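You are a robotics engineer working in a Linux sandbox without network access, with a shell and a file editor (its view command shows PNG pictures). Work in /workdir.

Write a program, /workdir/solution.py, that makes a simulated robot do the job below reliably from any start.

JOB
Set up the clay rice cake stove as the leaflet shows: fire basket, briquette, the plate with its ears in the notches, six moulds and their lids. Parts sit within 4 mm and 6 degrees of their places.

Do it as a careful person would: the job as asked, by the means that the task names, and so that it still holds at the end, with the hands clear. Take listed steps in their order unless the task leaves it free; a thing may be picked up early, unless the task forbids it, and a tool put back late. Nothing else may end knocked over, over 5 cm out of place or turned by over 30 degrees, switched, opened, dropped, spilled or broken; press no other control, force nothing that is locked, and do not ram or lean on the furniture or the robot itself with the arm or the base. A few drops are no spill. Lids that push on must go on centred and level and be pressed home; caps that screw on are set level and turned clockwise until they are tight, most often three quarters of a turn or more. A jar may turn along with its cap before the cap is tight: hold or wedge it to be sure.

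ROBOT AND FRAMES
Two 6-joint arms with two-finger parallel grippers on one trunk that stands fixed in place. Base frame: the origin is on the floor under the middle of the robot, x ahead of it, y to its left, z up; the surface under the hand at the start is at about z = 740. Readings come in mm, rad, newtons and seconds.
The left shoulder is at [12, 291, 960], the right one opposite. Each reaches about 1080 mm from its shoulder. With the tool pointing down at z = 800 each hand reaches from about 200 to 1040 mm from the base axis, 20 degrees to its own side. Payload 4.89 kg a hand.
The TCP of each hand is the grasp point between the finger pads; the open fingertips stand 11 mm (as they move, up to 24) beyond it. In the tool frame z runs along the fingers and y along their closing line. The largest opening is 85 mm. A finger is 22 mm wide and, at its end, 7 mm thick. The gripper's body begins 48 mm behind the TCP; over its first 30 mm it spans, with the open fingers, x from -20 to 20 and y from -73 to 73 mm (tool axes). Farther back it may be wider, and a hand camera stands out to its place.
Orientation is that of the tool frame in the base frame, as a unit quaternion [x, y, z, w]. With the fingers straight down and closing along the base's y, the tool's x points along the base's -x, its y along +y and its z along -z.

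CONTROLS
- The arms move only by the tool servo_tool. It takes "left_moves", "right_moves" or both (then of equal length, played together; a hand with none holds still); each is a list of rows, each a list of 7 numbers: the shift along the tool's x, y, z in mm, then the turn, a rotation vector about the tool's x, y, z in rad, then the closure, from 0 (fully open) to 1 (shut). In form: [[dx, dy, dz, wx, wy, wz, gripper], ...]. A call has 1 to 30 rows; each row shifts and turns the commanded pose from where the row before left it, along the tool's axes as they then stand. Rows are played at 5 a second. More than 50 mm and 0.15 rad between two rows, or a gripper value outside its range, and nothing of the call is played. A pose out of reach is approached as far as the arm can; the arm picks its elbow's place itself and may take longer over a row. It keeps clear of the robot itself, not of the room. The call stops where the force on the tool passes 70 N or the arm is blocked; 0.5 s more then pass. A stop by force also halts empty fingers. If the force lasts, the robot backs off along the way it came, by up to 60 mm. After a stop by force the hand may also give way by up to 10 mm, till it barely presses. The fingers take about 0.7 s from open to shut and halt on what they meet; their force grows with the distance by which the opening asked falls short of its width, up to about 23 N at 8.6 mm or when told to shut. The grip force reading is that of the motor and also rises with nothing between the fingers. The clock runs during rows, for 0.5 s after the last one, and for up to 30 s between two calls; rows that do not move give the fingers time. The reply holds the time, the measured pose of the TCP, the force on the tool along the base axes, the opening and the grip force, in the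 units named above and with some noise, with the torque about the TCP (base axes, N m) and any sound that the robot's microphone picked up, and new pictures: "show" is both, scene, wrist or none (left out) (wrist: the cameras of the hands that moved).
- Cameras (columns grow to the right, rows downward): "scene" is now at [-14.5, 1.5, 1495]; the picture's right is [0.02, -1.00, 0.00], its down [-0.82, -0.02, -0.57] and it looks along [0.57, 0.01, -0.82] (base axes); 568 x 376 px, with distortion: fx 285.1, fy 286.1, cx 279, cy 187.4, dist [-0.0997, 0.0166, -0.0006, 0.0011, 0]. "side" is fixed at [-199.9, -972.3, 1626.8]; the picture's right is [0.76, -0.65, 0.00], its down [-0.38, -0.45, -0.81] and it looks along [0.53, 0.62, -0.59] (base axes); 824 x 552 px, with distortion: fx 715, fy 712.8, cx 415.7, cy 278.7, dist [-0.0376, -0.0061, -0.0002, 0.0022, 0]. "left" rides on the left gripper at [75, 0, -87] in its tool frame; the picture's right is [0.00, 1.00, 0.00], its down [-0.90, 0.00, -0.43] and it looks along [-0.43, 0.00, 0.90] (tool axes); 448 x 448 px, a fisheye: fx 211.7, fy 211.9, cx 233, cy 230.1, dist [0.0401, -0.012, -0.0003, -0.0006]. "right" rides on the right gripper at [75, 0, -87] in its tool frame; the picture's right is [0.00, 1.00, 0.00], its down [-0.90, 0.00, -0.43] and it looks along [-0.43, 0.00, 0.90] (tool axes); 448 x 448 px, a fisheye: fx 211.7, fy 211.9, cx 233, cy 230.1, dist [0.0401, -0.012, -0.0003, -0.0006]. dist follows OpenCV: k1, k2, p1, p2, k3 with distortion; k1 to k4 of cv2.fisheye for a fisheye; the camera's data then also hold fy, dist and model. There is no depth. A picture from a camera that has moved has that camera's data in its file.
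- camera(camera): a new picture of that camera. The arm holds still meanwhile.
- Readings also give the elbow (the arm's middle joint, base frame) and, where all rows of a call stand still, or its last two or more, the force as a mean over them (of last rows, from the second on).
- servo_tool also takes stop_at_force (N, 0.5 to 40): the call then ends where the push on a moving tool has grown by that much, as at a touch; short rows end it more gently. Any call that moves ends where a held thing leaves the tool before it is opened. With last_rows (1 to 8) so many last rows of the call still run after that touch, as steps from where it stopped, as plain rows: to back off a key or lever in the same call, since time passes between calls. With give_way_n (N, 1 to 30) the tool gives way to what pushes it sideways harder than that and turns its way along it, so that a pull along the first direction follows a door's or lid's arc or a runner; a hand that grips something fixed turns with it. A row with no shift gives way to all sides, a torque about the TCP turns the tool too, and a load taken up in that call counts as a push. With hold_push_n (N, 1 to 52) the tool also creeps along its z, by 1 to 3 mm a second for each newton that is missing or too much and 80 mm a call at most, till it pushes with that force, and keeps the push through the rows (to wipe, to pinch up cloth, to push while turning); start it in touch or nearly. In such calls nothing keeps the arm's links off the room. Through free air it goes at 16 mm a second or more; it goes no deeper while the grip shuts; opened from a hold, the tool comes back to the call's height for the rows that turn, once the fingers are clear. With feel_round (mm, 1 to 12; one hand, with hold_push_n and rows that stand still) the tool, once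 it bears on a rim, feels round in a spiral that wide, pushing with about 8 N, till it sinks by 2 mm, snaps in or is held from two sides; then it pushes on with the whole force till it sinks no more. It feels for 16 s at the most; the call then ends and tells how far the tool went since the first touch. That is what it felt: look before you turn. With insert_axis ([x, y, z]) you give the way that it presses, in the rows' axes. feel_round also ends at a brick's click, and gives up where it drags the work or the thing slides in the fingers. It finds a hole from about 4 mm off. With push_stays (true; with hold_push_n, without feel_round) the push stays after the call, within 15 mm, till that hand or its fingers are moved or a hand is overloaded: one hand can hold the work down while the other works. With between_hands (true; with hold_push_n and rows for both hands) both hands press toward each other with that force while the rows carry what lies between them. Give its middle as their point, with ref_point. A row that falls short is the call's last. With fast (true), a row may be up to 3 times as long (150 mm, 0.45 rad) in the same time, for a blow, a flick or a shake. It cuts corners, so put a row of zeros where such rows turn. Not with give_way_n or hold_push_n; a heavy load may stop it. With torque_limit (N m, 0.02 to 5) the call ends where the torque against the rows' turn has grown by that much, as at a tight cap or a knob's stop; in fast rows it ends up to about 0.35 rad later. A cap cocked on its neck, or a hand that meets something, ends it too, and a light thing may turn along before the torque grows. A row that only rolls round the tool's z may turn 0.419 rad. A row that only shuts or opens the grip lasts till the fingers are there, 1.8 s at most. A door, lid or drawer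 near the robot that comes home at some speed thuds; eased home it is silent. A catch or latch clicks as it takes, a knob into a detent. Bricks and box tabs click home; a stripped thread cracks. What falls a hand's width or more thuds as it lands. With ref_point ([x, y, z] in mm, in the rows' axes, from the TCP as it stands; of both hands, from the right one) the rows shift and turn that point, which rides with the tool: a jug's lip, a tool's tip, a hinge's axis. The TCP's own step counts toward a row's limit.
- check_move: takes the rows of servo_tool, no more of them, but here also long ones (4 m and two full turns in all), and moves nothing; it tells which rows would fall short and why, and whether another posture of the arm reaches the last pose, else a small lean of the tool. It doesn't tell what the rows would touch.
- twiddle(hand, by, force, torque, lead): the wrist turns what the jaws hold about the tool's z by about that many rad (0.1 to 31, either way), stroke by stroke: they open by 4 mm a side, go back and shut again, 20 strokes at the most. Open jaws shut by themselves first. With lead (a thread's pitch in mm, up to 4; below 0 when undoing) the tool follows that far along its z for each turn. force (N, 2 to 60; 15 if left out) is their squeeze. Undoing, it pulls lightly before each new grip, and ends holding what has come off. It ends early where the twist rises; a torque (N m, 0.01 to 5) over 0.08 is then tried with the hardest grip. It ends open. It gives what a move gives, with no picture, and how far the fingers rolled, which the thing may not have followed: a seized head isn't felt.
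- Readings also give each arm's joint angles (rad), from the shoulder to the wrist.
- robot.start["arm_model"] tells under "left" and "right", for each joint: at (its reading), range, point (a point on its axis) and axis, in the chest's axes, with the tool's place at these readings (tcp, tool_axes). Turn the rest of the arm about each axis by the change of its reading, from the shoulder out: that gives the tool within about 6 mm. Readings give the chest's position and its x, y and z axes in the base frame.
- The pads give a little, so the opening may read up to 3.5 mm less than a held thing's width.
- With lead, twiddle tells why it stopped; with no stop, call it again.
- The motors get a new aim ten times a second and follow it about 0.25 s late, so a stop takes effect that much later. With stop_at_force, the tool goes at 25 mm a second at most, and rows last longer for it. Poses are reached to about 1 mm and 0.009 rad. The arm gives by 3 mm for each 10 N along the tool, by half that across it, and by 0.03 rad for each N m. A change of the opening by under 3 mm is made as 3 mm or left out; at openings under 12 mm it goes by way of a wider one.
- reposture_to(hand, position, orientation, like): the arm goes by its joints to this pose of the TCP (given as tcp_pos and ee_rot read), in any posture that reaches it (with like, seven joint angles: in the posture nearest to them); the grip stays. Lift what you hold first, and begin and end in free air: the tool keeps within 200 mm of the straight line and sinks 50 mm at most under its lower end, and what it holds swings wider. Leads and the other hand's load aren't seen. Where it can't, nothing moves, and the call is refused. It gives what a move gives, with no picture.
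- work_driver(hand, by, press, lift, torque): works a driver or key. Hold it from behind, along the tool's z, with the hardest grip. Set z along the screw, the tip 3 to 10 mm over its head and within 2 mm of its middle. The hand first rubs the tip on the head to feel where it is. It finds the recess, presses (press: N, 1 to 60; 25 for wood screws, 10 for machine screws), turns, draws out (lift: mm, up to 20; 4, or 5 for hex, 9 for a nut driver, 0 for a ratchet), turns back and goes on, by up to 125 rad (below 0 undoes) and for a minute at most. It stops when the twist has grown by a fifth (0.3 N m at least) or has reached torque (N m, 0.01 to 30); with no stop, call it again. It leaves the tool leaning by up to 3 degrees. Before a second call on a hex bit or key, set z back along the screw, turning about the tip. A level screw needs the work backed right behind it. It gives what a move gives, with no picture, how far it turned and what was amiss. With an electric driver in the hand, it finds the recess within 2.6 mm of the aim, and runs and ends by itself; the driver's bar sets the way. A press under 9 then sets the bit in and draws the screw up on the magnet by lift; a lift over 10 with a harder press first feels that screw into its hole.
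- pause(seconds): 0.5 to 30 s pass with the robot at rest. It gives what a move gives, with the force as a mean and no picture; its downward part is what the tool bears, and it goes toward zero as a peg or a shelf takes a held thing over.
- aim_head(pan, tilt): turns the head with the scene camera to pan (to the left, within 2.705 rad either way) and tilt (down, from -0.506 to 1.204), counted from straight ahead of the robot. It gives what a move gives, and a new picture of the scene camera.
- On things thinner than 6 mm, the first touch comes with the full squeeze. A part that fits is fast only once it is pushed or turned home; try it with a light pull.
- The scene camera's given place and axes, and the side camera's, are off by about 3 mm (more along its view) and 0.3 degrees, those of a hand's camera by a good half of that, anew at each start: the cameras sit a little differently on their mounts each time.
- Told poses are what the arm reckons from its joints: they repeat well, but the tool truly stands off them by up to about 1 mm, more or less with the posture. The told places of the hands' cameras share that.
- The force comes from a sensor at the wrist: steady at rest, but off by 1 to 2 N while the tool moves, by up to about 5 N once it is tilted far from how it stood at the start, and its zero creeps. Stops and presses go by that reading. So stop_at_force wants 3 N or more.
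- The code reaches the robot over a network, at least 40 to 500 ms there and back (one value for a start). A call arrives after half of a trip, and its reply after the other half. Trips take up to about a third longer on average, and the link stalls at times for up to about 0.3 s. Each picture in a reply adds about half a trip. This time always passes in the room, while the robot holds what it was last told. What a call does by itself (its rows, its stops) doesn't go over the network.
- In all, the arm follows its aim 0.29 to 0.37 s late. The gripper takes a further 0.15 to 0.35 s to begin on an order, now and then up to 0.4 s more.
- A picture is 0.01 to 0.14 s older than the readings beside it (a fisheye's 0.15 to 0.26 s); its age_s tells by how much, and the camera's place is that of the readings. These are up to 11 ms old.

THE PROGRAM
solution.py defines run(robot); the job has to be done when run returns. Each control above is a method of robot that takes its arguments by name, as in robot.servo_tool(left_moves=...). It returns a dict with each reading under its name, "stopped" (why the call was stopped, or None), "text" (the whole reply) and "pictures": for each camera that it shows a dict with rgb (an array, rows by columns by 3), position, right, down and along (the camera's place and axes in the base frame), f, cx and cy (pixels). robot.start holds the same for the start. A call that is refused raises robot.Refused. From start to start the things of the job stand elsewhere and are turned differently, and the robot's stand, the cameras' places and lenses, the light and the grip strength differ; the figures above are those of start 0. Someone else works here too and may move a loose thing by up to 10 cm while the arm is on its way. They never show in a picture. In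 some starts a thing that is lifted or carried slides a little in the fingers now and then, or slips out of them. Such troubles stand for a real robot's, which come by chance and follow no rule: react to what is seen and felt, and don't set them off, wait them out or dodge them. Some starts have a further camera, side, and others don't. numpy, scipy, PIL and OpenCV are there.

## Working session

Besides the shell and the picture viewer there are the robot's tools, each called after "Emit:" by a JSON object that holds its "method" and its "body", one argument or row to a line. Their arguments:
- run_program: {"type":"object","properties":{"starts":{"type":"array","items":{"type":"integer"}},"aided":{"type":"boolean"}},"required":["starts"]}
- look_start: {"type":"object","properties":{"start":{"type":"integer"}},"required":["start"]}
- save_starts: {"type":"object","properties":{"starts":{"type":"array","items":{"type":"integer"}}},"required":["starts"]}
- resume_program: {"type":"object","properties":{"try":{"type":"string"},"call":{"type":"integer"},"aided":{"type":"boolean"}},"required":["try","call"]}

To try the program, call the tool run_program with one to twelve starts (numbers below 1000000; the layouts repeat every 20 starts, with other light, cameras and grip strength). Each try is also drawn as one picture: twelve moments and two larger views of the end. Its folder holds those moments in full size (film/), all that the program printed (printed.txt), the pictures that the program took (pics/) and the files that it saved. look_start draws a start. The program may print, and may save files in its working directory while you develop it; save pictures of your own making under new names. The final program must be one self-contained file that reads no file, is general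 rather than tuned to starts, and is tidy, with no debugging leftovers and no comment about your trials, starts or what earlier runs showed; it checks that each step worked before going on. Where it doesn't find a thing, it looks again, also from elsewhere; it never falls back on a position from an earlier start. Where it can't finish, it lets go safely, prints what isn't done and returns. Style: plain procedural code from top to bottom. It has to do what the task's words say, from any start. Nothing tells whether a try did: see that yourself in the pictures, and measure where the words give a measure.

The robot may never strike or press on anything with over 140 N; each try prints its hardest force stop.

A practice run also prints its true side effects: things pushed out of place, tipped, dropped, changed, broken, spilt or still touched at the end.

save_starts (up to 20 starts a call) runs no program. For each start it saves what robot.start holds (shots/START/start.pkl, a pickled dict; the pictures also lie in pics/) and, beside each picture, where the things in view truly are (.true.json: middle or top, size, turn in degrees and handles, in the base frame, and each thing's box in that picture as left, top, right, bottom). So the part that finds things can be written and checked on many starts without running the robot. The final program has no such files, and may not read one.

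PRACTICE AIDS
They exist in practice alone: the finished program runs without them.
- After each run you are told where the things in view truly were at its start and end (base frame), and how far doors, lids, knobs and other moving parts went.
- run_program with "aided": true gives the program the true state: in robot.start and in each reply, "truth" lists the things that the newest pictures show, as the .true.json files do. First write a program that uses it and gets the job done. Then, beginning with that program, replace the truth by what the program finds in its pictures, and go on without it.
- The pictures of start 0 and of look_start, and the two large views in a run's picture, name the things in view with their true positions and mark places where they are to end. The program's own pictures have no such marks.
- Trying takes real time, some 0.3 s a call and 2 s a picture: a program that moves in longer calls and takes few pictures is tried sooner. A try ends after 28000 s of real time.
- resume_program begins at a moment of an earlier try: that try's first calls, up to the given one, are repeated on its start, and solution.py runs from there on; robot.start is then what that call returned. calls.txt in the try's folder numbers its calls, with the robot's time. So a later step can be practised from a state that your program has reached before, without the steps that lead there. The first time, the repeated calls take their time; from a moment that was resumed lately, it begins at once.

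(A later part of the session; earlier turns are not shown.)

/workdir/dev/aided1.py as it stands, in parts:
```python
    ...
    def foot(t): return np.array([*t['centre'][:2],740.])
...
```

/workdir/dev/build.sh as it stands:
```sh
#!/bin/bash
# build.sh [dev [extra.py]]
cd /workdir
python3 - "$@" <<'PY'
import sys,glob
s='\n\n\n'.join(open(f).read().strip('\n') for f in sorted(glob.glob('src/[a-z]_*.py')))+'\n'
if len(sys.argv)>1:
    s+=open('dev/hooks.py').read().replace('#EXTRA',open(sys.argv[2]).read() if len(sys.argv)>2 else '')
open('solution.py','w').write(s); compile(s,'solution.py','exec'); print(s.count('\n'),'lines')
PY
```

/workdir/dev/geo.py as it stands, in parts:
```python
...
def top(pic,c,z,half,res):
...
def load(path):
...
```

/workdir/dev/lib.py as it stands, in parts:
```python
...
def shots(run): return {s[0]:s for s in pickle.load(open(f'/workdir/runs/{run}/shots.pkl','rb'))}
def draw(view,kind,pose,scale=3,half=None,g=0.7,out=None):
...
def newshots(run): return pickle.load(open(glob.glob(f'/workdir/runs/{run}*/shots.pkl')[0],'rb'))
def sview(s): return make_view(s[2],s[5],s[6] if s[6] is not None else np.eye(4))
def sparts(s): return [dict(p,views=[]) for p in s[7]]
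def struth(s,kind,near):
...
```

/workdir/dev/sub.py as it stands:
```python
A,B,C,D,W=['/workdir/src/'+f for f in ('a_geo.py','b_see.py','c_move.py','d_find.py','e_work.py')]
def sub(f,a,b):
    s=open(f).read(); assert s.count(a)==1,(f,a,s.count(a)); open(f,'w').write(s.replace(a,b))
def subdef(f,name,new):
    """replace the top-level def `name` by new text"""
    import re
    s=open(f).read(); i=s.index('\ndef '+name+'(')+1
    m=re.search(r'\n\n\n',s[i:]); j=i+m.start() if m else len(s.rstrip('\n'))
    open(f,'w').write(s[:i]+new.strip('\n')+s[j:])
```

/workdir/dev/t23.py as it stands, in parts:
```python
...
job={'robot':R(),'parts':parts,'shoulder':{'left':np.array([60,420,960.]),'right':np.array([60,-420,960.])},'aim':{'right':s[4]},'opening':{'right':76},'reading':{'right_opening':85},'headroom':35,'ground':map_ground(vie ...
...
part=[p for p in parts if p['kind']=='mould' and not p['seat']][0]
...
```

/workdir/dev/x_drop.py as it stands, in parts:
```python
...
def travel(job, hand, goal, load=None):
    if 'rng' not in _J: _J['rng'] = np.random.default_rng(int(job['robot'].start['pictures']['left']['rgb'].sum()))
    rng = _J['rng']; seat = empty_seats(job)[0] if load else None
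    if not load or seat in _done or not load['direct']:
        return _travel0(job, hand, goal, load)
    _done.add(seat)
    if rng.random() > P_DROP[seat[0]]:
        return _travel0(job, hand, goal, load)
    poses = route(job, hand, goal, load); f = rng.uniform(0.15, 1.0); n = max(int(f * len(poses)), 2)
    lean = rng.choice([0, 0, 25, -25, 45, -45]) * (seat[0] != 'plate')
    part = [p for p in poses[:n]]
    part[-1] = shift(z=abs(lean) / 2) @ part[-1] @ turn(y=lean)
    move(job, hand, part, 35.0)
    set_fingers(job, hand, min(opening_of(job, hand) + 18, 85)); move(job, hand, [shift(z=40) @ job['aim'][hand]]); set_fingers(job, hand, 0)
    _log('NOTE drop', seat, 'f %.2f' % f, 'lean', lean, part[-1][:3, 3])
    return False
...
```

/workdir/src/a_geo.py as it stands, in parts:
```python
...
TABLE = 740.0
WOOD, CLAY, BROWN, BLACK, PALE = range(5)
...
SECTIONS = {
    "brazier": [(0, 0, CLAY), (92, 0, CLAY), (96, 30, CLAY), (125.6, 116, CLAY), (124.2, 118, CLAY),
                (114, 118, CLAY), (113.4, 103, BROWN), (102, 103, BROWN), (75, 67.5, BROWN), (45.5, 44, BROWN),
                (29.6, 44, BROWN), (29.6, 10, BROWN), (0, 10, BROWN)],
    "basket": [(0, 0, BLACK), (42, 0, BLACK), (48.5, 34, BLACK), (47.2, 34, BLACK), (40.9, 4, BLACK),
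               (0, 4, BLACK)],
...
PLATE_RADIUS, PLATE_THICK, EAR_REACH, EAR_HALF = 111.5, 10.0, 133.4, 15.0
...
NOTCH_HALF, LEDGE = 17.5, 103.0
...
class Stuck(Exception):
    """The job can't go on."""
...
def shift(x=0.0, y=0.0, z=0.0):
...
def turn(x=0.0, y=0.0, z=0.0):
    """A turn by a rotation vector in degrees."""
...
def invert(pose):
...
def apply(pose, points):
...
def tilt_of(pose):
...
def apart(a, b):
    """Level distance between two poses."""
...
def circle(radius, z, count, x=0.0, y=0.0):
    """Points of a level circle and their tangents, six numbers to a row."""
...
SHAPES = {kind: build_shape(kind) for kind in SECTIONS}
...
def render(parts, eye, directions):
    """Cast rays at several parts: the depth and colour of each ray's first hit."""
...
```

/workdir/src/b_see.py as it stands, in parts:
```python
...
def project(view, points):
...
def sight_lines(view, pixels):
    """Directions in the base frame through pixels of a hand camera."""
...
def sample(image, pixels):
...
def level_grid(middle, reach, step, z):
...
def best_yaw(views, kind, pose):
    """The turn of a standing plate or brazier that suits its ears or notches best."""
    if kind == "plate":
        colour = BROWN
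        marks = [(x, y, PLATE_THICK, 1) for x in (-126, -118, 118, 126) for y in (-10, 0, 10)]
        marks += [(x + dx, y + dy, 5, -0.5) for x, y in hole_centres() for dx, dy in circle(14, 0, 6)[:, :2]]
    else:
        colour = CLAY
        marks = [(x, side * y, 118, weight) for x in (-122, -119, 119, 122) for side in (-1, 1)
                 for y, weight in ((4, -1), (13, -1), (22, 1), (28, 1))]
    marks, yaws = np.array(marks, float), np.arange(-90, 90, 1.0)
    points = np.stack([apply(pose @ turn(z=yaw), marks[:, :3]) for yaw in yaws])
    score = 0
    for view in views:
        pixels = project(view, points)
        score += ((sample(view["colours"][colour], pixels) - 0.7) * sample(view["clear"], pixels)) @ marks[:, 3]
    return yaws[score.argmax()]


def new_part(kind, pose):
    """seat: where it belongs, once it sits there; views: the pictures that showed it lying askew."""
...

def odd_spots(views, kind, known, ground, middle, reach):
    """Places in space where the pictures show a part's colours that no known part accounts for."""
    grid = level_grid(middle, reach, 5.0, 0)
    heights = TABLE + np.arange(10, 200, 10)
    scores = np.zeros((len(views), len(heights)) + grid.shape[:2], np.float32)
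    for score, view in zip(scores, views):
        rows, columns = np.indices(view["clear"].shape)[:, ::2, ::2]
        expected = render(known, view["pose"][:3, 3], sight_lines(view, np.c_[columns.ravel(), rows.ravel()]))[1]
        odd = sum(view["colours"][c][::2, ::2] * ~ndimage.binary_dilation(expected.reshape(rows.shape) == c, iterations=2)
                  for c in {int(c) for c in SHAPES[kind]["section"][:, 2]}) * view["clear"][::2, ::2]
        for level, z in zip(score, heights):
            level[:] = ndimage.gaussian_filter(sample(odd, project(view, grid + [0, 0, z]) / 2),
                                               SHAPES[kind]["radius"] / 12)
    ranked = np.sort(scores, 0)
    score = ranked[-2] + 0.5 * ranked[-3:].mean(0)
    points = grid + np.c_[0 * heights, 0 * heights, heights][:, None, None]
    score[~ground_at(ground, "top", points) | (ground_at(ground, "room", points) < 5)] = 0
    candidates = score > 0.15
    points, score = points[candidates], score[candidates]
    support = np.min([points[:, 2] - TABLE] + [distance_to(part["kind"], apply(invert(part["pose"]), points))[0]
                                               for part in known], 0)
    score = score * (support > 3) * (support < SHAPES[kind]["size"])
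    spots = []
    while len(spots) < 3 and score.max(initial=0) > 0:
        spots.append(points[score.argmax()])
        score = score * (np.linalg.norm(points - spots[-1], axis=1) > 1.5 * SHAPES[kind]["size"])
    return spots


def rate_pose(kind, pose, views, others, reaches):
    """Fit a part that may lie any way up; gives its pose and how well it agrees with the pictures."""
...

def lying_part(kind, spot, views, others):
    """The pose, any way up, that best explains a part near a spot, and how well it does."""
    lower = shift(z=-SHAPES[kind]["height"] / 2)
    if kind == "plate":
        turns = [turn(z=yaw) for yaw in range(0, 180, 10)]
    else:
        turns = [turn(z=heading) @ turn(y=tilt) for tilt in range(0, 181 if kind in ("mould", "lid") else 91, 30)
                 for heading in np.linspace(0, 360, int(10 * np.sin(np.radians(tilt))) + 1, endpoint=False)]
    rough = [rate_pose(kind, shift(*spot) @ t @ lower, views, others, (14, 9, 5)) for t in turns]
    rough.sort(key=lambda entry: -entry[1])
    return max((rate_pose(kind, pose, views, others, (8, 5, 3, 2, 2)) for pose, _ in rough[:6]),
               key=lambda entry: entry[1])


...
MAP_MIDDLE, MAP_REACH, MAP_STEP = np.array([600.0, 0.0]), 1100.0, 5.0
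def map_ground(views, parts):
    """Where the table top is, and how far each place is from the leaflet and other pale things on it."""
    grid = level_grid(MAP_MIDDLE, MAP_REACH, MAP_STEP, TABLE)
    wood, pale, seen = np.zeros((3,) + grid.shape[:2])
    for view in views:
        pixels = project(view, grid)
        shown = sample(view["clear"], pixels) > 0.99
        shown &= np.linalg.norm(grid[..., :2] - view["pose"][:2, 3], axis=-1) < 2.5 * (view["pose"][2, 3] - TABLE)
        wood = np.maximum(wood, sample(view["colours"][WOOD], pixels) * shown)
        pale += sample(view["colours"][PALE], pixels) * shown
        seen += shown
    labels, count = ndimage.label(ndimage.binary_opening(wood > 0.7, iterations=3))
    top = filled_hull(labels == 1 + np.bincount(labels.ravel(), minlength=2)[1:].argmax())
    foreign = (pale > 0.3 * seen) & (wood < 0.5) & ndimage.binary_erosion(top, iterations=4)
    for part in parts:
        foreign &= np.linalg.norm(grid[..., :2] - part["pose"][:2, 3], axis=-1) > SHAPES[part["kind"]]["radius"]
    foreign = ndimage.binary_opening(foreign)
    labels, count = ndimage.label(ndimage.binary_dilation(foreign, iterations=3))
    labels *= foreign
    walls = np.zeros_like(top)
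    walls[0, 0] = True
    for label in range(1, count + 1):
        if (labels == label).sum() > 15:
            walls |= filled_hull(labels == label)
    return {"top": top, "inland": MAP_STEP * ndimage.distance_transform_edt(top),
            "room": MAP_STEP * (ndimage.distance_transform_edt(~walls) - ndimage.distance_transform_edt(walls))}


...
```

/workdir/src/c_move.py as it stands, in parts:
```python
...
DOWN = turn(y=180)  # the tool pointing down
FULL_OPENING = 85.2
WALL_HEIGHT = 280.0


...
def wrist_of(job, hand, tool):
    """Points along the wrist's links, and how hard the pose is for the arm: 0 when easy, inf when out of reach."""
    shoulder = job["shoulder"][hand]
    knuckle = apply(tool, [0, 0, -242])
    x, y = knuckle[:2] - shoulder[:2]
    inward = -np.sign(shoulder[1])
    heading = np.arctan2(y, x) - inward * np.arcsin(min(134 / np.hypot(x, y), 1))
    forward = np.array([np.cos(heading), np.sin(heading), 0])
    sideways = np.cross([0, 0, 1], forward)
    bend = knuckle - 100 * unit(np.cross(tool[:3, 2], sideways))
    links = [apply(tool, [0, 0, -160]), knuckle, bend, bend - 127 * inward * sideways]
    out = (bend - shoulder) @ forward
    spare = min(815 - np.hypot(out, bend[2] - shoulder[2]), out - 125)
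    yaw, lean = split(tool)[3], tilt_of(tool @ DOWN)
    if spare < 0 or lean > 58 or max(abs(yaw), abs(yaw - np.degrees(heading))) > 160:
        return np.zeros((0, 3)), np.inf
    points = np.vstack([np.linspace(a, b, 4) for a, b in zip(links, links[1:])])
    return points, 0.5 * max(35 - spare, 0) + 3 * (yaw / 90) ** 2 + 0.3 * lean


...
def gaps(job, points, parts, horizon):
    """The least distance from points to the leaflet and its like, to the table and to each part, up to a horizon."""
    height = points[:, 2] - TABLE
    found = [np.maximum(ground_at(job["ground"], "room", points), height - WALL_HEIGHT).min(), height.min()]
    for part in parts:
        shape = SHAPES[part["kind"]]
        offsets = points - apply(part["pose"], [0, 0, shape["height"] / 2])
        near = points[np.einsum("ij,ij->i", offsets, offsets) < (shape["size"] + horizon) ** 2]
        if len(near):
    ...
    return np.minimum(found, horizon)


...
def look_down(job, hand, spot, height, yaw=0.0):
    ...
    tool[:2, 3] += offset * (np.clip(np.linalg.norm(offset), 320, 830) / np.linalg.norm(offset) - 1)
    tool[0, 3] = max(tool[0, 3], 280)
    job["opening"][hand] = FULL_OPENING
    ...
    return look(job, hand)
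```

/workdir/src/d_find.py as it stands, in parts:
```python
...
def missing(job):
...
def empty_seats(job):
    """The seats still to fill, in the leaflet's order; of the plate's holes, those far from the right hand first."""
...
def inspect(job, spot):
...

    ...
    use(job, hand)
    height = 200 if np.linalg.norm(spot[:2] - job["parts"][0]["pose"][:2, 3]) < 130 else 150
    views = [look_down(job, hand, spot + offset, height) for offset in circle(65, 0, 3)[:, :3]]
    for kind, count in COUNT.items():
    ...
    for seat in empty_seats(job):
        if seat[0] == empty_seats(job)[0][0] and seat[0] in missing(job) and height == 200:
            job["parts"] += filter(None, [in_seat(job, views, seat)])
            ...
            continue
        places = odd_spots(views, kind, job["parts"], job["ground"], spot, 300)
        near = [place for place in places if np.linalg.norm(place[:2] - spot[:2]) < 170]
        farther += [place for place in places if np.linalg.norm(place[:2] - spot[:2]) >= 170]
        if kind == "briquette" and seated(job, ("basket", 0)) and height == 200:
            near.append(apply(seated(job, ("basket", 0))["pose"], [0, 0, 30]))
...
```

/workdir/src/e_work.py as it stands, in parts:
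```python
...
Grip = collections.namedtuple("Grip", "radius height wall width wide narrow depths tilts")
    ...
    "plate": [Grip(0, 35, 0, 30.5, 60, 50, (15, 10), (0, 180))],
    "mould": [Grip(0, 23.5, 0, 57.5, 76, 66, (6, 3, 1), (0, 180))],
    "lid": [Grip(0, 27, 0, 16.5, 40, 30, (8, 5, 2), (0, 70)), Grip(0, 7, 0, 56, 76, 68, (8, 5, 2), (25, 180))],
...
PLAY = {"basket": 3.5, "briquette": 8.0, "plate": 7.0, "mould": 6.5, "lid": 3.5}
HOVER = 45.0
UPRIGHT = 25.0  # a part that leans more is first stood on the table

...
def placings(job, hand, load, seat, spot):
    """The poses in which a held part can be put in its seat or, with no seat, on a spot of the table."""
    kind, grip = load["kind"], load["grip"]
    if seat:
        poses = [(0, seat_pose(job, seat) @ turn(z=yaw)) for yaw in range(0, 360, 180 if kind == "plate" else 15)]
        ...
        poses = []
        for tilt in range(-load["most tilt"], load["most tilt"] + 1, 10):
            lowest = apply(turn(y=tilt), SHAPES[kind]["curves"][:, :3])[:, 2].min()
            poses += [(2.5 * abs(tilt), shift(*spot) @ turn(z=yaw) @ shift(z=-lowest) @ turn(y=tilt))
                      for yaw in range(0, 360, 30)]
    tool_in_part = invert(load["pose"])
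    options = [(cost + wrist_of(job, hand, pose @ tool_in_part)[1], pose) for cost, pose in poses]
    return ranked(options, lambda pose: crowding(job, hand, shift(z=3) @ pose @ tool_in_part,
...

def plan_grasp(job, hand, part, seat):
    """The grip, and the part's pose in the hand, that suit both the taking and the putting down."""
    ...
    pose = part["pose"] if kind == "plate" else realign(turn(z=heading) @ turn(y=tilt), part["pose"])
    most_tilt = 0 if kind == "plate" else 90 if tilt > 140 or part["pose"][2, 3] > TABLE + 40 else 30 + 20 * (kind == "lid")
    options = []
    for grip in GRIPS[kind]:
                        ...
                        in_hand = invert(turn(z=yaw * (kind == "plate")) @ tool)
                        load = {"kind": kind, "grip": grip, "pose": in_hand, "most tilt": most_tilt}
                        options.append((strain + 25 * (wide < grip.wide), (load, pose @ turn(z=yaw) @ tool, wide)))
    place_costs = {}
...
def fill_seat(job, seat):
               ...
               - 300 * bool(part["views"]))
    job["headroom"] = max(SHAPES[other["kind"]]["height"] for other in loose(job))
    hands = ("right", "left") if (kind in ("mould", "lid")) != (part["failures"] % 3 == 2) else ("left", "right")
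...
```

View /workdir/runs/013_start31/film.png

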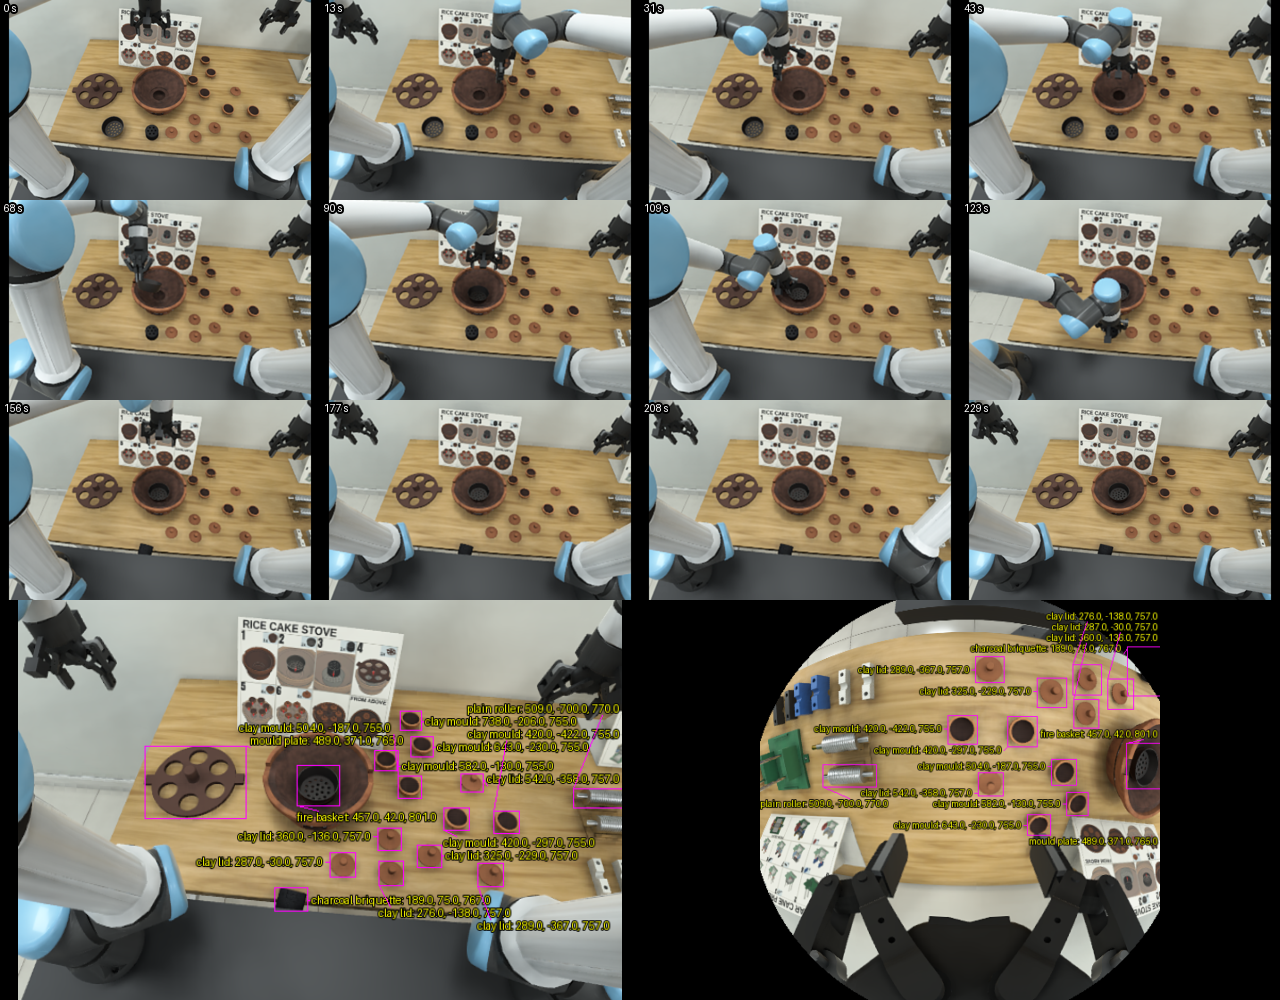

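```bash
cd /workdir && cat > dev/t30.py <<'EOF'
from lib import *
ims=[]
for run in ['013_start30','013_start31','013_start32','013_start34','013_start35','013_start36','012_start21','012_start22','012_start24','012_start25','012_start27','012_start28']:
    S=newshots(run); V=[sview(s) for s in S[:10]]
    g=map_ground(V,sparts(S[10])); top=g['top']; grid=level_grid(MAP_MIDDLE,MAP_REACH,MAP_STEP,TABLE)
    b=S[10][7][0]['pose'][:2,3]
    far=[grid[top[:,j],j,0].max() if top[:,j].any() else 0 for j in (100,140,180,220,260,300)]
    near=[grid[top[:,j],j,0].min() if top[:,j].any() else 0 for j in (100,140,180,220,260,300)]
    print(run,b.round(),np.array(far),np.array(near), 'maxpart',max(p['pose'][0,3] for p in S[10][7]).round())
    im=np.dstack([top*200,(g['room']<0)*255,top*100]).astype(np.uint8)
    for p in S[10][7]: cv2.circle(im,(int((p['pose'][1,3]+1100)/5),int((p['pose'][0,3]+500)/5)),int(SHAPES[p['kind']]['radius']/5),(255,255,255),1)
    ims.append(im[100:380][::-1,::-1])
Image.fromarray(np.vstack([np.hstack(ims[i:i+3]) for i in range(0,12,3)])).save('/workdir/dev/o.png')
EOF
cd dev && python3 t30.py
```

```text
013_start30 [457. -61.] [890. 890. 895. 895. 895. 895.] [205. 200. 195. 195. 200. 205.] maxpart 567.0
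013_start31 [456.  41.] [870. 890. 890. 890. 890. 890.] [200. 200. 200. 200. 200. 200.] maxpart 736.0
013_start32 [557.  40.] [975. 990. 990. 990. 985. 985.] [300. 295. 295. 290. 290. 295.] maxpart 806.0
013_start34 [507.  40.] [925. 935. 935. 940. 940. 940.] [250. 245. 245. 245. 250. 255.] maxpart 727.0
013_start35 [456.  -9.] [885. 895. 895. 895. 890. 890.] [200. 195. 190. 190. 190. 195.] maxpart 690.0
013_start36 [507.  41.] [925. 945. 945. 945. 940. 940.] [250. 245. 245. 245. 245. 250.] maxpart 751.0
012_start21 [756. -10.] [1175. 1195. 1195. 1190. 1190. 1185.] [500. 500. 495. 495. 495. 495.] maxpart 958.0
012_start22 [608.  -9.] [1035. 1040. 1040. 1040. 1040. 1040.] [350. 345. 345. 345. 345. 350.] maxpart 792.0
012_start24 [506. -10.] [935. 935. 940. 940. 940. 940.] [250. 245. 245. 245. 245. 250.] maxpart 680.0
012_start25 [557.  90.] [950. 995. 995. 995. 990. 990.] [310. 300. 300. 295. 295. 295.] maxpart 749.0
012_start27 [507. -59.] [940. 940. 940. 940. 940. 935.] [245. 245. 245. 245. 245. 250.] maxpart 732.0
012_start28 [507.  41.] [930. 940. 940. 945. 945. 945.] [250. 245. 245. 245. 250. 250.] maxpart 671.0
```

View /workdir/dev/o.png

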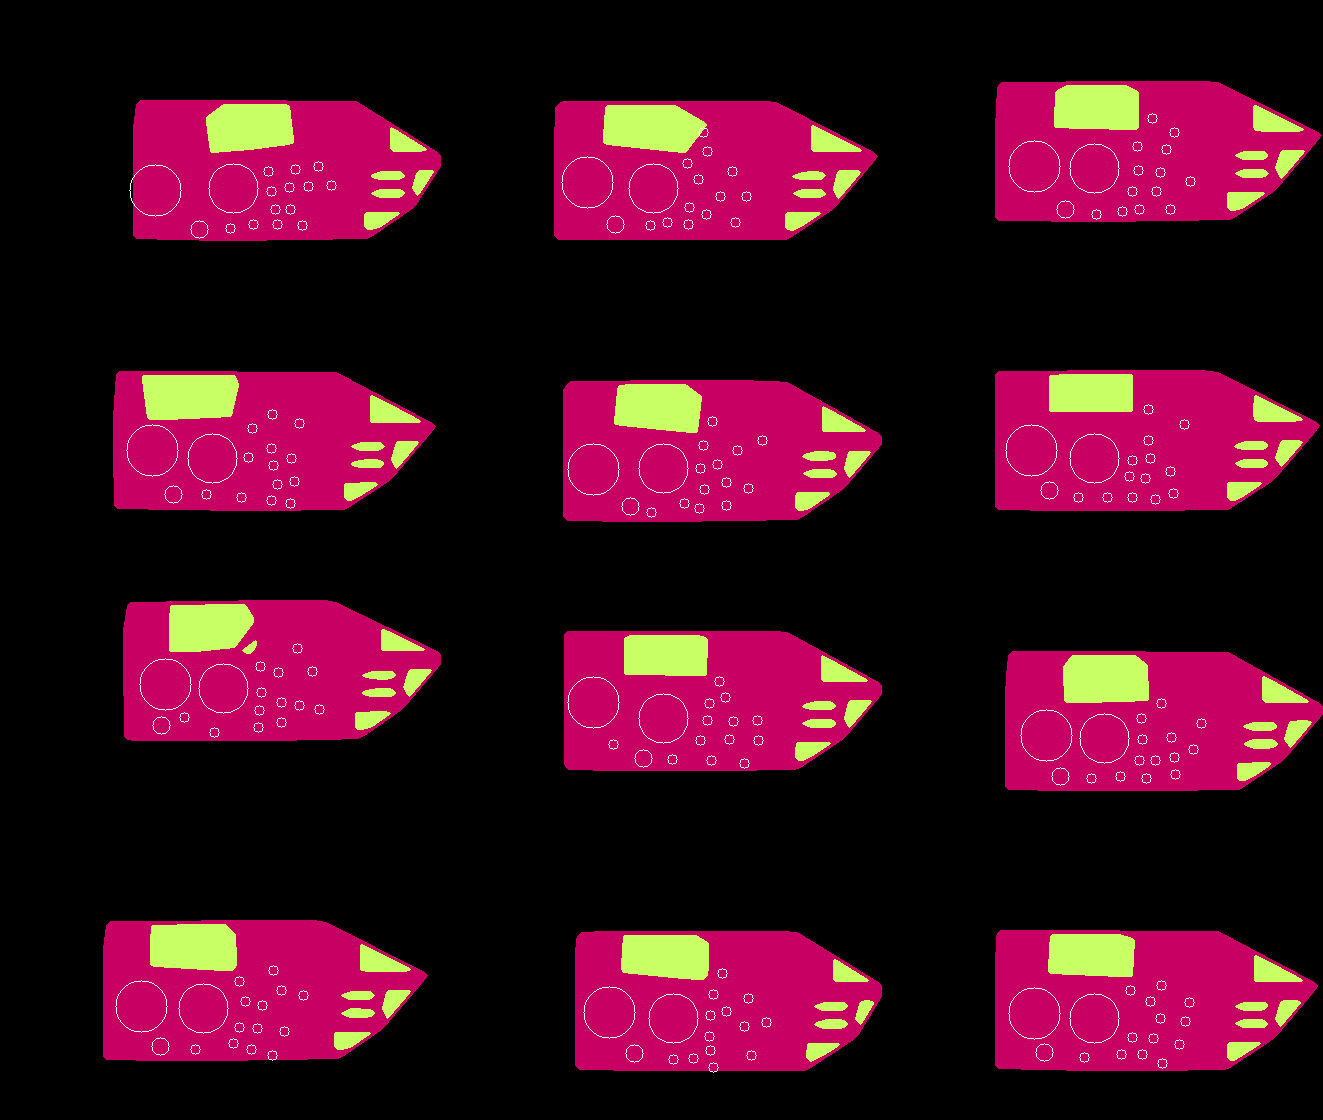

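```bash
cd /workdir/dev && cat > p1.py <<'EOF'
from sub import *
sub(B,'''    """Where the table top is, and how far each place is from the leaflet and other pale things on it."""''',
'''    """Where the table top is, where it ends at the wall, and how far each place is from the leaflet and its like."""''')
sub(B,'''    return {"top": top, "inland": MAP_STEP * ndimage.distance_transform_edt(top),''',
'''    return {"top": top, "back": grid[top, 0].max(initial=600), "inland": MAP_STEP * ndimage.distance_transform_edt(top),''')
sub(C,'''    if spare < 0 or lean > 58 or''','''    to_wall = job["ground"]["back"] - max(tool[0, 3] + 35, *np.array(links)[:, 0])
    if spare < 0 or to_wall < 70 or lean > 58 or''')
sub(C,'''    tool[0, 3] = max(tool[0, 3], 280)''','''    tool[0, 3] = np.clip(tool[0, 3], 280, job["ground"]["back"] - 130)''')
sub(B,'''def lying_part(kind, spot, views, others):''','''def plate_guesses(views, others, middle):
    """Poses in which the plate could rest on the table or on the brazier, the likeliest by colour first."""
    brazier = others[0]["pose"][:3, 3]
    spots = level_grid(middle, 168, 12, TABLE).reshape(-1, 3)
    headings = np.degrees(np.arctan2(*(spots - brazier)[:, 1::-1].T))
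    turns = [turn(z=heading) @ turn(y=tilt) for tilt in range(-30, 51, 10) for heading in headings]
    poses = np.array(turns)
    poses[:, :3, 3] = np.tile(spots, (9, 1))

    def rings(radii, z):
        points = np.vstack([circle(radius, z, 24)[:, :3] for radius in radii])
        return points @ poses[:, :3, :3].transpose(0, 2, 1) + poses[:, None, :3, 3]

    under = rings(range(11, 112, 10), 0)
    floor = np.interp(np.linalg.norm((under - brazier)[..., :2], axis=-1), [50, 102, 113, 114, 126, 127],
                      [80, LEDGE, LEDGE, 118, 118, 0])
    poses[:, 2, 3] += (TABLE + floor - under[..., 2]).max(1)
    score = 0
    for view in views:
        face = project(view, rings((30, 104), PLATE_THICK))
        score += sample(unexplained(view, [BROWN], others), face / 2).mean(1)
        score -= 2 * sample((1 - view["colours"][BROWN]) * view["clear"], face).mean(1)
    guesses = [shift(z=LEDGE + 8) @ others[0]["pose"]]
    for _ in range(5):
        guesses.append(poses[score.argmax()])
        score[np.linalg.norm(poses[:, :3, 3] - guesses[-1][:3, 3], axis=1) < 20] = -np.inf
    return [pose @ turn(z=best_yaw(views, "plate", pose)) for pose in guesses]


def lying_part(kind, spot, views, others):''')
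sub(B,'''    lower = shift(z=-SHAPES[kind]["height"] / 2)
    if kind == "plate":
        turns = [turn(z=yaw) for yaw in range(0, 180, 10)]
    else:
        turns = [turn(z=heading) @ turn(y=tilt) for tilt in range(0, 181 if kind in ("mould", "lid") else 91, 30)
                 for heading in np.linspace(0, 360, int(10 * np.sin(np.radians(tilt))) + 1, endpoint=False)]
    rough = [rate_pose(kind, shift(*spot) @ t @ lower, views, others, (14, 9, 5)) for t in turns]
''','''    if kind == "plate":
        guesses = plate_guesses(views, others, spot)
    else:
        guesses = [shift(*spot) @ turn(z=heading) @ turn(y=tilt) @ shift(z=-SHAPES[kind]["height"] / 2)
                   for tilt in range(0, 181 if kind in ("mould", "lid") else 91, 30)
                   for heading in np.linspace(0, 360, int(10 * np.sin(np.radians(tilt))) + 1, endpoint=False)]
    rough = [rate_pose(kind, guess, views, others, (14, 9, 5)) for guess in guesses]
''')
sub(B,'''def odd_spots(views, kind, known, ground, middle, reach):''','''def unexplained(view, colours, known):
    """Where a picture has these colours though no known part accounts for them; at half the picture's size."""
    rows, columns = np.indices(view["clear"].shape)[:, ::2, ::2]
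    expected = render(known, view["pose"][:3, 3], sight_lines(view, np.c_[columns.ravel(), rows.ravel()]))[1]
    return sum((view["colours"][colour] * view["clear"])[::2, ::2]
               * ~ndimage.binary_dilation(expected.reshape(rows.shape) == colour, iterations=2) for colour in colours)


def odd_spots(views, kind, known, ground, middle, reach):''')
sub(B,'''        rows, columns = np.indices(view["clear"].shape)[:, ::2, ::2]
        expected = render(known, view["pose"][:3, 3], sight_lines(view, np.c_[columns.ravel(), rows.ravel()]))[1]
        odd = sum(view["colours"][c][::2, ::2] * ~ndimage.binary_dilation(expected.reshape(rows.shape) == c, iterations=2)
                  for c in {int(c) for c in SHAPES[kind]["section"][:, 2]}) * view["clear"][::2, ::2]
''','''        odd = unexplained(view, {colour for _, _, colour in SECTIONS[kind]}, known)
''')
EOF
python3 p1.py && cat > t31.py <<'EOF'
from lib import *
ims=[]
for run,t0 in [('013_start30',155.3),('013_start32',181.3),('013_start36',158.8)]:
    S=[s for s in newshots(run) if s[0]>t0][:3]; V=[sview(s) for s in S]; P=sparts(S[-1])
    spot={'30':[456,-25,920],'32':[562,191,920],'36':[530,238,920]}[run[-2:]]
    t=time.process_time(); G=plate_guesses(V,P,np.array(spot)); t1=time.process_time()-t
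    T=struth(S[-1],'plate',spot)
    for g in G: print('  ',apply(g,[0,0,25.5]).round(),round(tilt_of(g)))
    pose,q=lying_part('plate',np.array(spot),V,P)
    print(run,T['centre'],T['tilt'],apply(pose,[0,0,25.5]).round(1),round(tilt_of(pose),1),round(q,2),'cpu',round(t1,1),round(time.process_time()-t,1))
    ims.append(np.hstack([draw(v,'plate',pose,out=400,half=190) for v in V]))
Image.fromarray(np.vstack(ims)).save('o.png')
EOF
python3 t31.py
```

```text
   [457. -61. 876.] 0
   [456. -41. 881.] 10
   [456. -21. 899.] 10
   [428.  90. 862.] 50
   [442.  78. 880.] 50
   [432. -37. 884.] 0
013_start30 [457.0, -25.0, 883.0] 0 [456.8 -26.2 883.6] 0.2 0.79 cpu 0.6 4.1
   [557.  40. 877.] 0
   [562. 231. 832.] 40
   [549. 219. 845.] 40
   [576. 219. 845.] 40
   [536. 231. 832.] 40
   [549. 247. 841.] 50
013_start32 [560.0, 225.0, 837.0] 35 [559.9 225.5 837.5] 34.8 0.78 cpu 0.6 4.1
   [507.  41. 877.] 0
   [532. 266. 830.] 40
   [493. 206. 853.] 40
   [532. 242. 830.] 40
   [519. 258. 841.] 50
   [545. 257. 841.] 50
013_start36 [528.0, 258.0, 831.0] 31 [528.1 259.7 832. ] 31.4 0.74 cpu 0.6 4.1
```

View /workdir/dev/o.png

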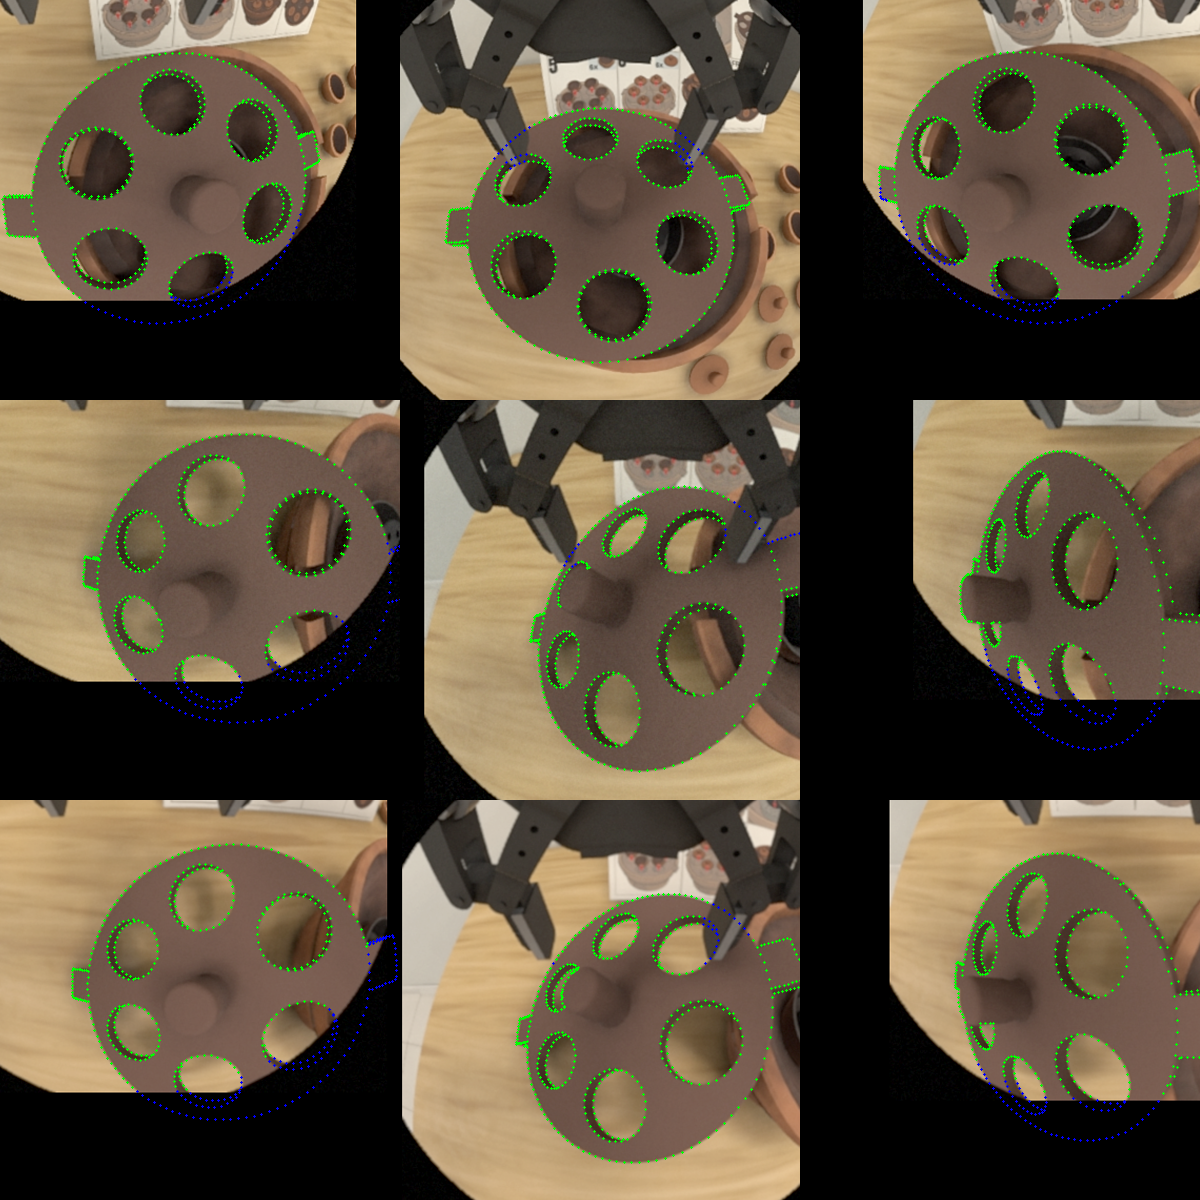

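```bash
cd /workdir/dev && cat > p2.py <<'EOF'
from sub import *
sub(D,'''    height = 200 if np.linalg.norm(spot[:2] - job["parts"][0]["pose"][:2, 3]) < 130 else 150
''','''    on_stove = np.linalg.norm(spot[:2] - job["parts"][0]["pose"][:2, 3]) < 130
    height = 250 if "plate" in missing(job) else 200 if on_stove else 150
''')
sub(D,'''in missing(job) and height == 200:''','''in missing(job) and on_stove:''')
sub(D,'''("basket", 0)) and height == 200:''','''("basket", 0)) and on_stove:''')
sub(D,'''        places = odd_spots(views, kind, job["parts"], job["ground"], spot, 300)
''','''        places = [spot] if kind == "plate" else odd_spots(views, kind, job["parts"], job["ground"], spot, 300)
''')
sub(W,'''    "mould": [Grip(0, 23.5, 0, 57.5, 76, 66, (6, 3, 1), (0, 180))],''',
'''    "mould": [Grip(0, 23.5, 0, 57.5, 76, 66, (6, 3, 1), (0, 160)), Grip(0, 20, 0, 57.5, 76, 66, (3, 1), (120, 180))],''')
sub(W,'''    most_tilt = 0 if kind == "plate" else 90 if tilt > 140 or part["pose"][2, 3] > TABLE + 40 else 30 + 20 * (kind == "lid")
''','''    awkward = tilt > 140 or part["pose"][2, 3] > TABLE + 40
    most_tilt = 0 if kind == "plate" else 100 if awkward else 50 if kind == "lid" else 30
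''')
EOF
python3 p2.py; cat t23.py | head -30
```

```text
from lib import *
import cProfile,pstats
np.set_printoptions(precision=0,suppress=True,linewidth=200)
S=pickle.load(open('../runs/009_start0/shots.pkl','rb'))
views=[make_view(s[2],s[5]) for s in S[:10]]
s=[s for s in S if s[0]<292][-1]
parts=[dict(p,views=[]) for p in s[7]]
class R:
    def check_move(self,**k): return {'text':'every row is in reach'}
job={'robot':R(),'parts':parts,'shoulder':{'left':np.array([60,420,960.]),'right':np.array([60,-420,960.])},'aim':{'right':s[4]},'opening':{'right':76},'reading':{'right_opening':85},'headroom':35,'ground':map_ground(views,parts)}
t=time.time()
for p in route(job,'right',shift(650,-243,820.7)@DOWN,None): print(split(p))
print(time.time()-t)
part=[p for p in parts if p['kind']=='mould' and not p['seat']][0]
cProfile.run("plan=plan_grasp(job,'right',part,('mould',1))",'/tmp/p'); pstats.Stats('/tmp/p').sort_stats('cumtime').print_stats(14)
```

```bash
cd /workdir/dev && cat > t32.py <<'EOF'
from lib import *
np.set_printoptions(precision=0,suppress=True,linewidth=200)
class R:
    def check_move(self,**k): return {'text':'every row is in reach'}
rng=np.random.default_rng(int(sys.argv[1])); runs=sorted(glob.glob('../runs/012_*'))
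cases=[('mould',0),('mould',58),('mould',90),('mould',180),('lid',0),('lid',129),('briquette',0),('briquette',90),('basket',0),('basket',79),('basket',180)]
st=pickle.load(open('../shots/0/start.pkl','rb'))
sh={h:np.add(st['chest position'],st['arm_model'][h]['point'][0]) for h in ('left','right')}
res=collections.defaultdict(list)
for d in runs[int(sys.argv[1])::2]:
    S=pickle.load(open(d+'/shots.pkl','rb')); V=[sview(s) for s in S[:10]]; g=map_ground(V,sparts(S[10]))
    for kind,tilt in cases*2:
        want={'basket':1,'briquette':2,'mould':rng.integers(4,9),'lid':rng.integers(10,15)}[kind]
        c=[s for s in S[10:] if sum(bool(p['seat']) for p in s[7])==want]
        if not c: continue
        s=c[-1]; parts=sparts(s); b=parts[0]['pose'][:3,3]
        job={'robot':R(),'parts':parts,'shoulder':sh,'aim':{h:s[4] for h in sh},'opening':{h:76 for h in sh},'reading':{h+'_opening':85 for h in sh},'headroom':35,'ground':g,'tried':[]}
        while True:
            xy=b[:2]+([rng.uniform(-230,130),rng.uniform(-330,30)] if kind in('mould','lid') else [rng.uniform(-230,0),rng.uniform(-60,330)])
            P=turn(z=rng.uniform(0,360))@turn(y=tilt); pts=apply(P,SHAPES[kind]['curves'][:,:3]); P=shift(*xy,TABLE-pts[:,2].min())@P
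            pts=apply(P,SHAPES[kind]['curves'][:,:3])
            if gaps(job,pts,parts,20)[2:].min(initial=20)>0.5 and np.linalg.norm(xy-b[:2])>100 and all(apart(P,p['pose'])>SHAPES[p['kind']]['radius']*.8 for p in parts): break
        part=dict(new_part(kind,P),views=[1]*(tilt>0)); parts.append(part); seat=[x for x in empty_seats(job) if x[0]==kind][0]
        t=time.process_time(); plan=None
        for h in (('right','left') if kind in('mould','lid') else ('left','right')):
            plan=plan_grasp(job,h,part,seat)
            if plan: break
        res[kind,tilt].append(bool(plan))
        if not plan: print('NONE',kind,tilt,'brazier',b[:2],'rel',xy-b[:2],'r',np.linalg.norm(xy-b[:2]).round(),'axis',P[:3,2]*100,'gap',gaps(job,pts,parts[:-1],40)[2:].min(initial=40).round())
for k,v in res.items(): print(k,sum(v),len(v))
EOF
(python3 t32.py 0 > /tmp/a0.txt 2>&1 &); python3 t32.py 1 > /tmp/a1.txt 2>&1; sleep 20; cat /tmp/a0.txt /tmp/a1.txt
```

```text
NONE basket 180 brazier [756. -10.] rel [-174.  286.] r 335.0 axis [   0.    0. -100.] gap 20.0
NONE basket 180 brazier [756. -10.] rel [-210.  323.] r 385.0 axis [  -0.   -0. -100.] gap 40.0
NONE basket 180 brazier [605. -11.] rel [-124.  138.] r 186.0 axis [   0.   -0. -100.] gap 40.0
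NONE basket 180 brazier [605. -11.] rel [-230.  230.] r 325.0 axis [   0.   -0. -100.] gap 40.0
NONE basket 180 brazier [556.  89.] rel [-227.  218.] r 315.0 axis [  -0.   -0. -100.] gap 40.0
NONE mould 58 brazier [556.  90.] rel [  66. -119.] r 136.0 axis [-84.  12.  53.] gap 2.0
NONE mould 90 brazier [557.  89.] rel [-161.   21.] r 163.0 axis [78. 63.  0.] gap 23.0
NONE lid 129 brazier [557.  90.] rel [-157.    8.] r 157.0 axis [ 64.  44. -63.] gap 30.0
NONE basket 79 brazier [556.  89.] rel [-107.  202.] r 229.0 axis [  6. -98.  19.] gap 21.0
NONE basket 180 brazier [556.  89.] rel [-70. 168.] r 182.0 axis [  -0.   -0. -100.] gap 3.0
NONE briquette 90 brazier [507.  41.] rel [-109.   79.] r 134.0 axis [-65. -76.   0.] gap 8.0
NONE basket 180 brazier [507.  41.] rel [-211.  281.] r 352.0 axis [   0.   -0. -100.] gap 40.0
NONE lid 129 brazier [506.  40.] rel [ -74. -146.] r 164.0 axis [ 27.  73. -63.] gap 37.0
NONE briquette 90 brazier [507.  41.] rel [-62. 162.] r 173.0 axis [ 81. -59.   0.] gap 21.0
NONE basket 180 brazier [507.  41.] rel [-156.  302.] r 340.0 axis [  -0.    0. -100.] gap 22.0
('mould', 0) 6 6
('mould', 58) 5 6
('mould', 90) 5 6
('mould', 180) 6 6
('lid', 0) 6 6
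('lid', 129) 4 6
('briquette', 0) 8 8
('briquette', 90) 6 8
('basket', 0) 8 8
('basket', 79) 7 8
('basket', 180) 0 8
NONE basket 79 brazier [608.  -9.] rel [-41. 206.] r 211.0 axis [ 23. -96.  19.] gap 33.0
NONE basket 180 brazier [608.  -9.] rel [-165.   24.] r 167.0 axis [  -0.   -0. -100.] gap 8.0
NONE mould 58 brazier [607. -10.] rel [ -78. -118.] r 141.0 axis [84. 13. 53.] gap 6.0
NONE basket 180 brazier [608.  -9.] rel [-183.   51.] r 190.0 axis [  -0.    0. -100.] gap 22.0
NONE lid 129 brazier [507. -11.] rel [  20. -142.] r 144.0 axis [-28.  72. -63.] gap 18.0
NONE basket 180 brazier [506. -10.] rel [-141.  249.] r 286.0 axis [  -0.   -0. -100.] gap 2.0
NONE basket 180 brazier [506. -10.] rel [-101.  182.] r 208.0 axis [  -0.    0. -100.] gap 1.0
NONE basket 180 brazier [507. -60.] rel [-142.  204.] r 248.0 axis [   0.    0. -100.] gap 40.0
NONE lid 129 brazier [507. -60.] rel [-130.  -74.] r 149.0 axis [ 16.  76. -63.] gap 22.0
NONE basket 180 brazier [507. -60.] rel [-170.   93.] r 194.0 axis [  -0.   -0. -100.] gap 21.0
NONE basket 180 brazier [558. 141.] rel [-171.  231.] r 288.0 axis [  -0.    0. -100.] gap 40.0
NONE basket 180 brazier [558. 141.] rel [-148.   24.] r 150.0 axis [   0.    0. -100.] gap 9.0
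('mould', 0) 8 8
('mould', 58) 7 8
('mould', 90) 8 8
('mould', 180) 8 8
('lid', 0) 8 8
('lid', 129) 6 8
('briquette', 0) 8 8
('briquette', 90) 8 8
('basket', 0) 8 8
('basket', 79) 7 8
('basket', 180) 0 8
```

```bash
cd /workdir/dev && cat > p3.py <<'EOF'
from sub import *
sub(W,'''    awkward = tilt > 140 or part["pose"][2, 3] > TABLE + 40
    most_tilt = 0 if kind == "plate" else 100 if awkward else 50 if kind == "lid" else 30
''','')
sub(W,'''                        load = {"kind": kind, "grip": grip, "pose": in_hand, "most tilt": most_tilt}
''','''                        load = {"kind": kind, "grip": grip, "pose": in_hand}
''')
sub(W,'''        for tilt in range(-load["most tilt"], load["most tilt"] + 1, 10):
            lowest = apply(turn(y=tilt), SHAPES[kind]["curves"][:, :3])[:, 2].min()
            poses += [(2.5 * abs(tilt), shift(*spot) @ turn(z=yaw) @ shift(z=-lowest) @ turn(y=tilt))
                      for yaw in range(0, 360, 30)]
''','''        for tilt in range(-170, 181, 10):
            if tilt_of(turn(y=tilt) @ tool_in_part @ DOWN) < MOST_LEAN:
                lowest = apply(turn(y=tilt), SHAPES[kind]["curves"][:, :3])[:, 2].min()
                poses += [(2.5 * abs(tilt) + 200 * (abs(tilt) > RIGHTS_ITSELF[kind]),
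                           shift(*spot) @ turn(z=yaw) @ shift(z=-lowest) @ turn(y=tilt)) for yaw in range(0, 360, 30)]
''')
sub(W,'''    kind, grip = load["kind"], load["grip"]
    if seat:''','''    kind, grip, tool_in_part = load["kind"], load["grip"], invert(load["pose"])
    if seat:''')
sub(W,'''    tool_in_part = invert(load["pose"])
    options = [(cost''','''    options = [(cost''')
sub(W,'''HOVER = 45.0
''','''# A part that is let go on the table with no more tilt than this falls back on its foot.
RIGHTS_ITSELF = {"basket": 30, "briquette": 30, "plate": 0, "mould": 30, "lid": 50}
HOVER = 45.0
''')
sub(C,'lean > 58','lean > MOST_LEAN')
sub(C,'WALL_HEIGHT = 280.0\n','MOST_LEAN = 58.0\nLEAFLET_HEIGHT = 280.0\n')
sub(C,'height - WALL_HEIGHT','height - LEAFLET_HEIGHT')
EOF
python3 p3.py; sed -i "s/,('basket',180)//; s/res\[kind,tilt\].append(bool(plan))/res[kind,tilt].append(bool(plan)); res['cpu'].append(time.process_time()-t)/" t32.py; echo "print(max(res['cpu']))" >> t32.py
(python3 t32.py 0 > /tmp/a0.txt 2>&1 &); python3 t32.py 1 > /tmp/a1.txt 2>&1; sleep 20; cat /tmp/a0.txt /tmp/a1.txt
```

```text
NONE basket 79 brazier [756. -10.] rel [-192.   94.] r 214.0 axis [ 83. -52.  19.] gap 2.0
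NONE basket 79 brazier [605. -11.] rel [-124.  138.] r 186.0 axis [ 24. -95.  19.] gap 31.0
NONE mould 58 brazier [506.  39.] rel [  34. -143.] r 147.0 axis [-83.  20.  53.] gap 13.0
NONE briquette 90 brazier [507.  41.] rel [-65. 129.] r 144.0 axis [100.  -0.   0.] gap 5.0
('mould', 0) 6 6
cpu 105.7597521319999 68
('mould', 58) 5 6
('mould', 90) 6 6
('mould', 180) 6 6
('lid', 0) 6 6
('lid', 129) 6 6
('briquette', 0) 8 8
('briquette', 90) 7 8
('basket', 0) 8 8
('basket', 79) 6 8
4.0157709
NONE basket 79 brazier [608.  -9.] rel [-41. 206.] r 211.0 axis [ 23. -96.  19.] gap 33.0
('mould', 0) 8 8
cpu 141.29434229799995 80
('mould', 58) 8 8
('mould', 90) 8 8
('mould', 180) 8 8
('lid', 0) 8 8
('lid', 129) 8 8
('briquette', 0) 8 8
('briquette', 90) 8 8
('basket', 0) 8 8
('basket', 79) 7 8
3.9394940919999897
```

```bash
cd /workdir/dev && cat > p4.py <<'EOF'
from sub import *
sub(W,'''    job["headroom"] = max(''','''    if part["failures"] == 6:
        raise Stuck(f"the {kind} lies where neither hand can take it")
    job["headroom"] = max(''')
EOF
python3 p4.py; sed -i "s/lean = rng.choice(\[0, 0, 25, -25, 45, -45\])/lean = rng.choice([0, 0, 0, 20, -20, -35])/; s/^P_DROP = .*/P_DROP = {'basket': .2, 'briquette': .4, 'plate': .8, 'mould': .3, 'lid': .5}/" x_drop.py; cd ..; dev/build.sh dev dev/x_drop.py
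```

```text
1536 lines
```

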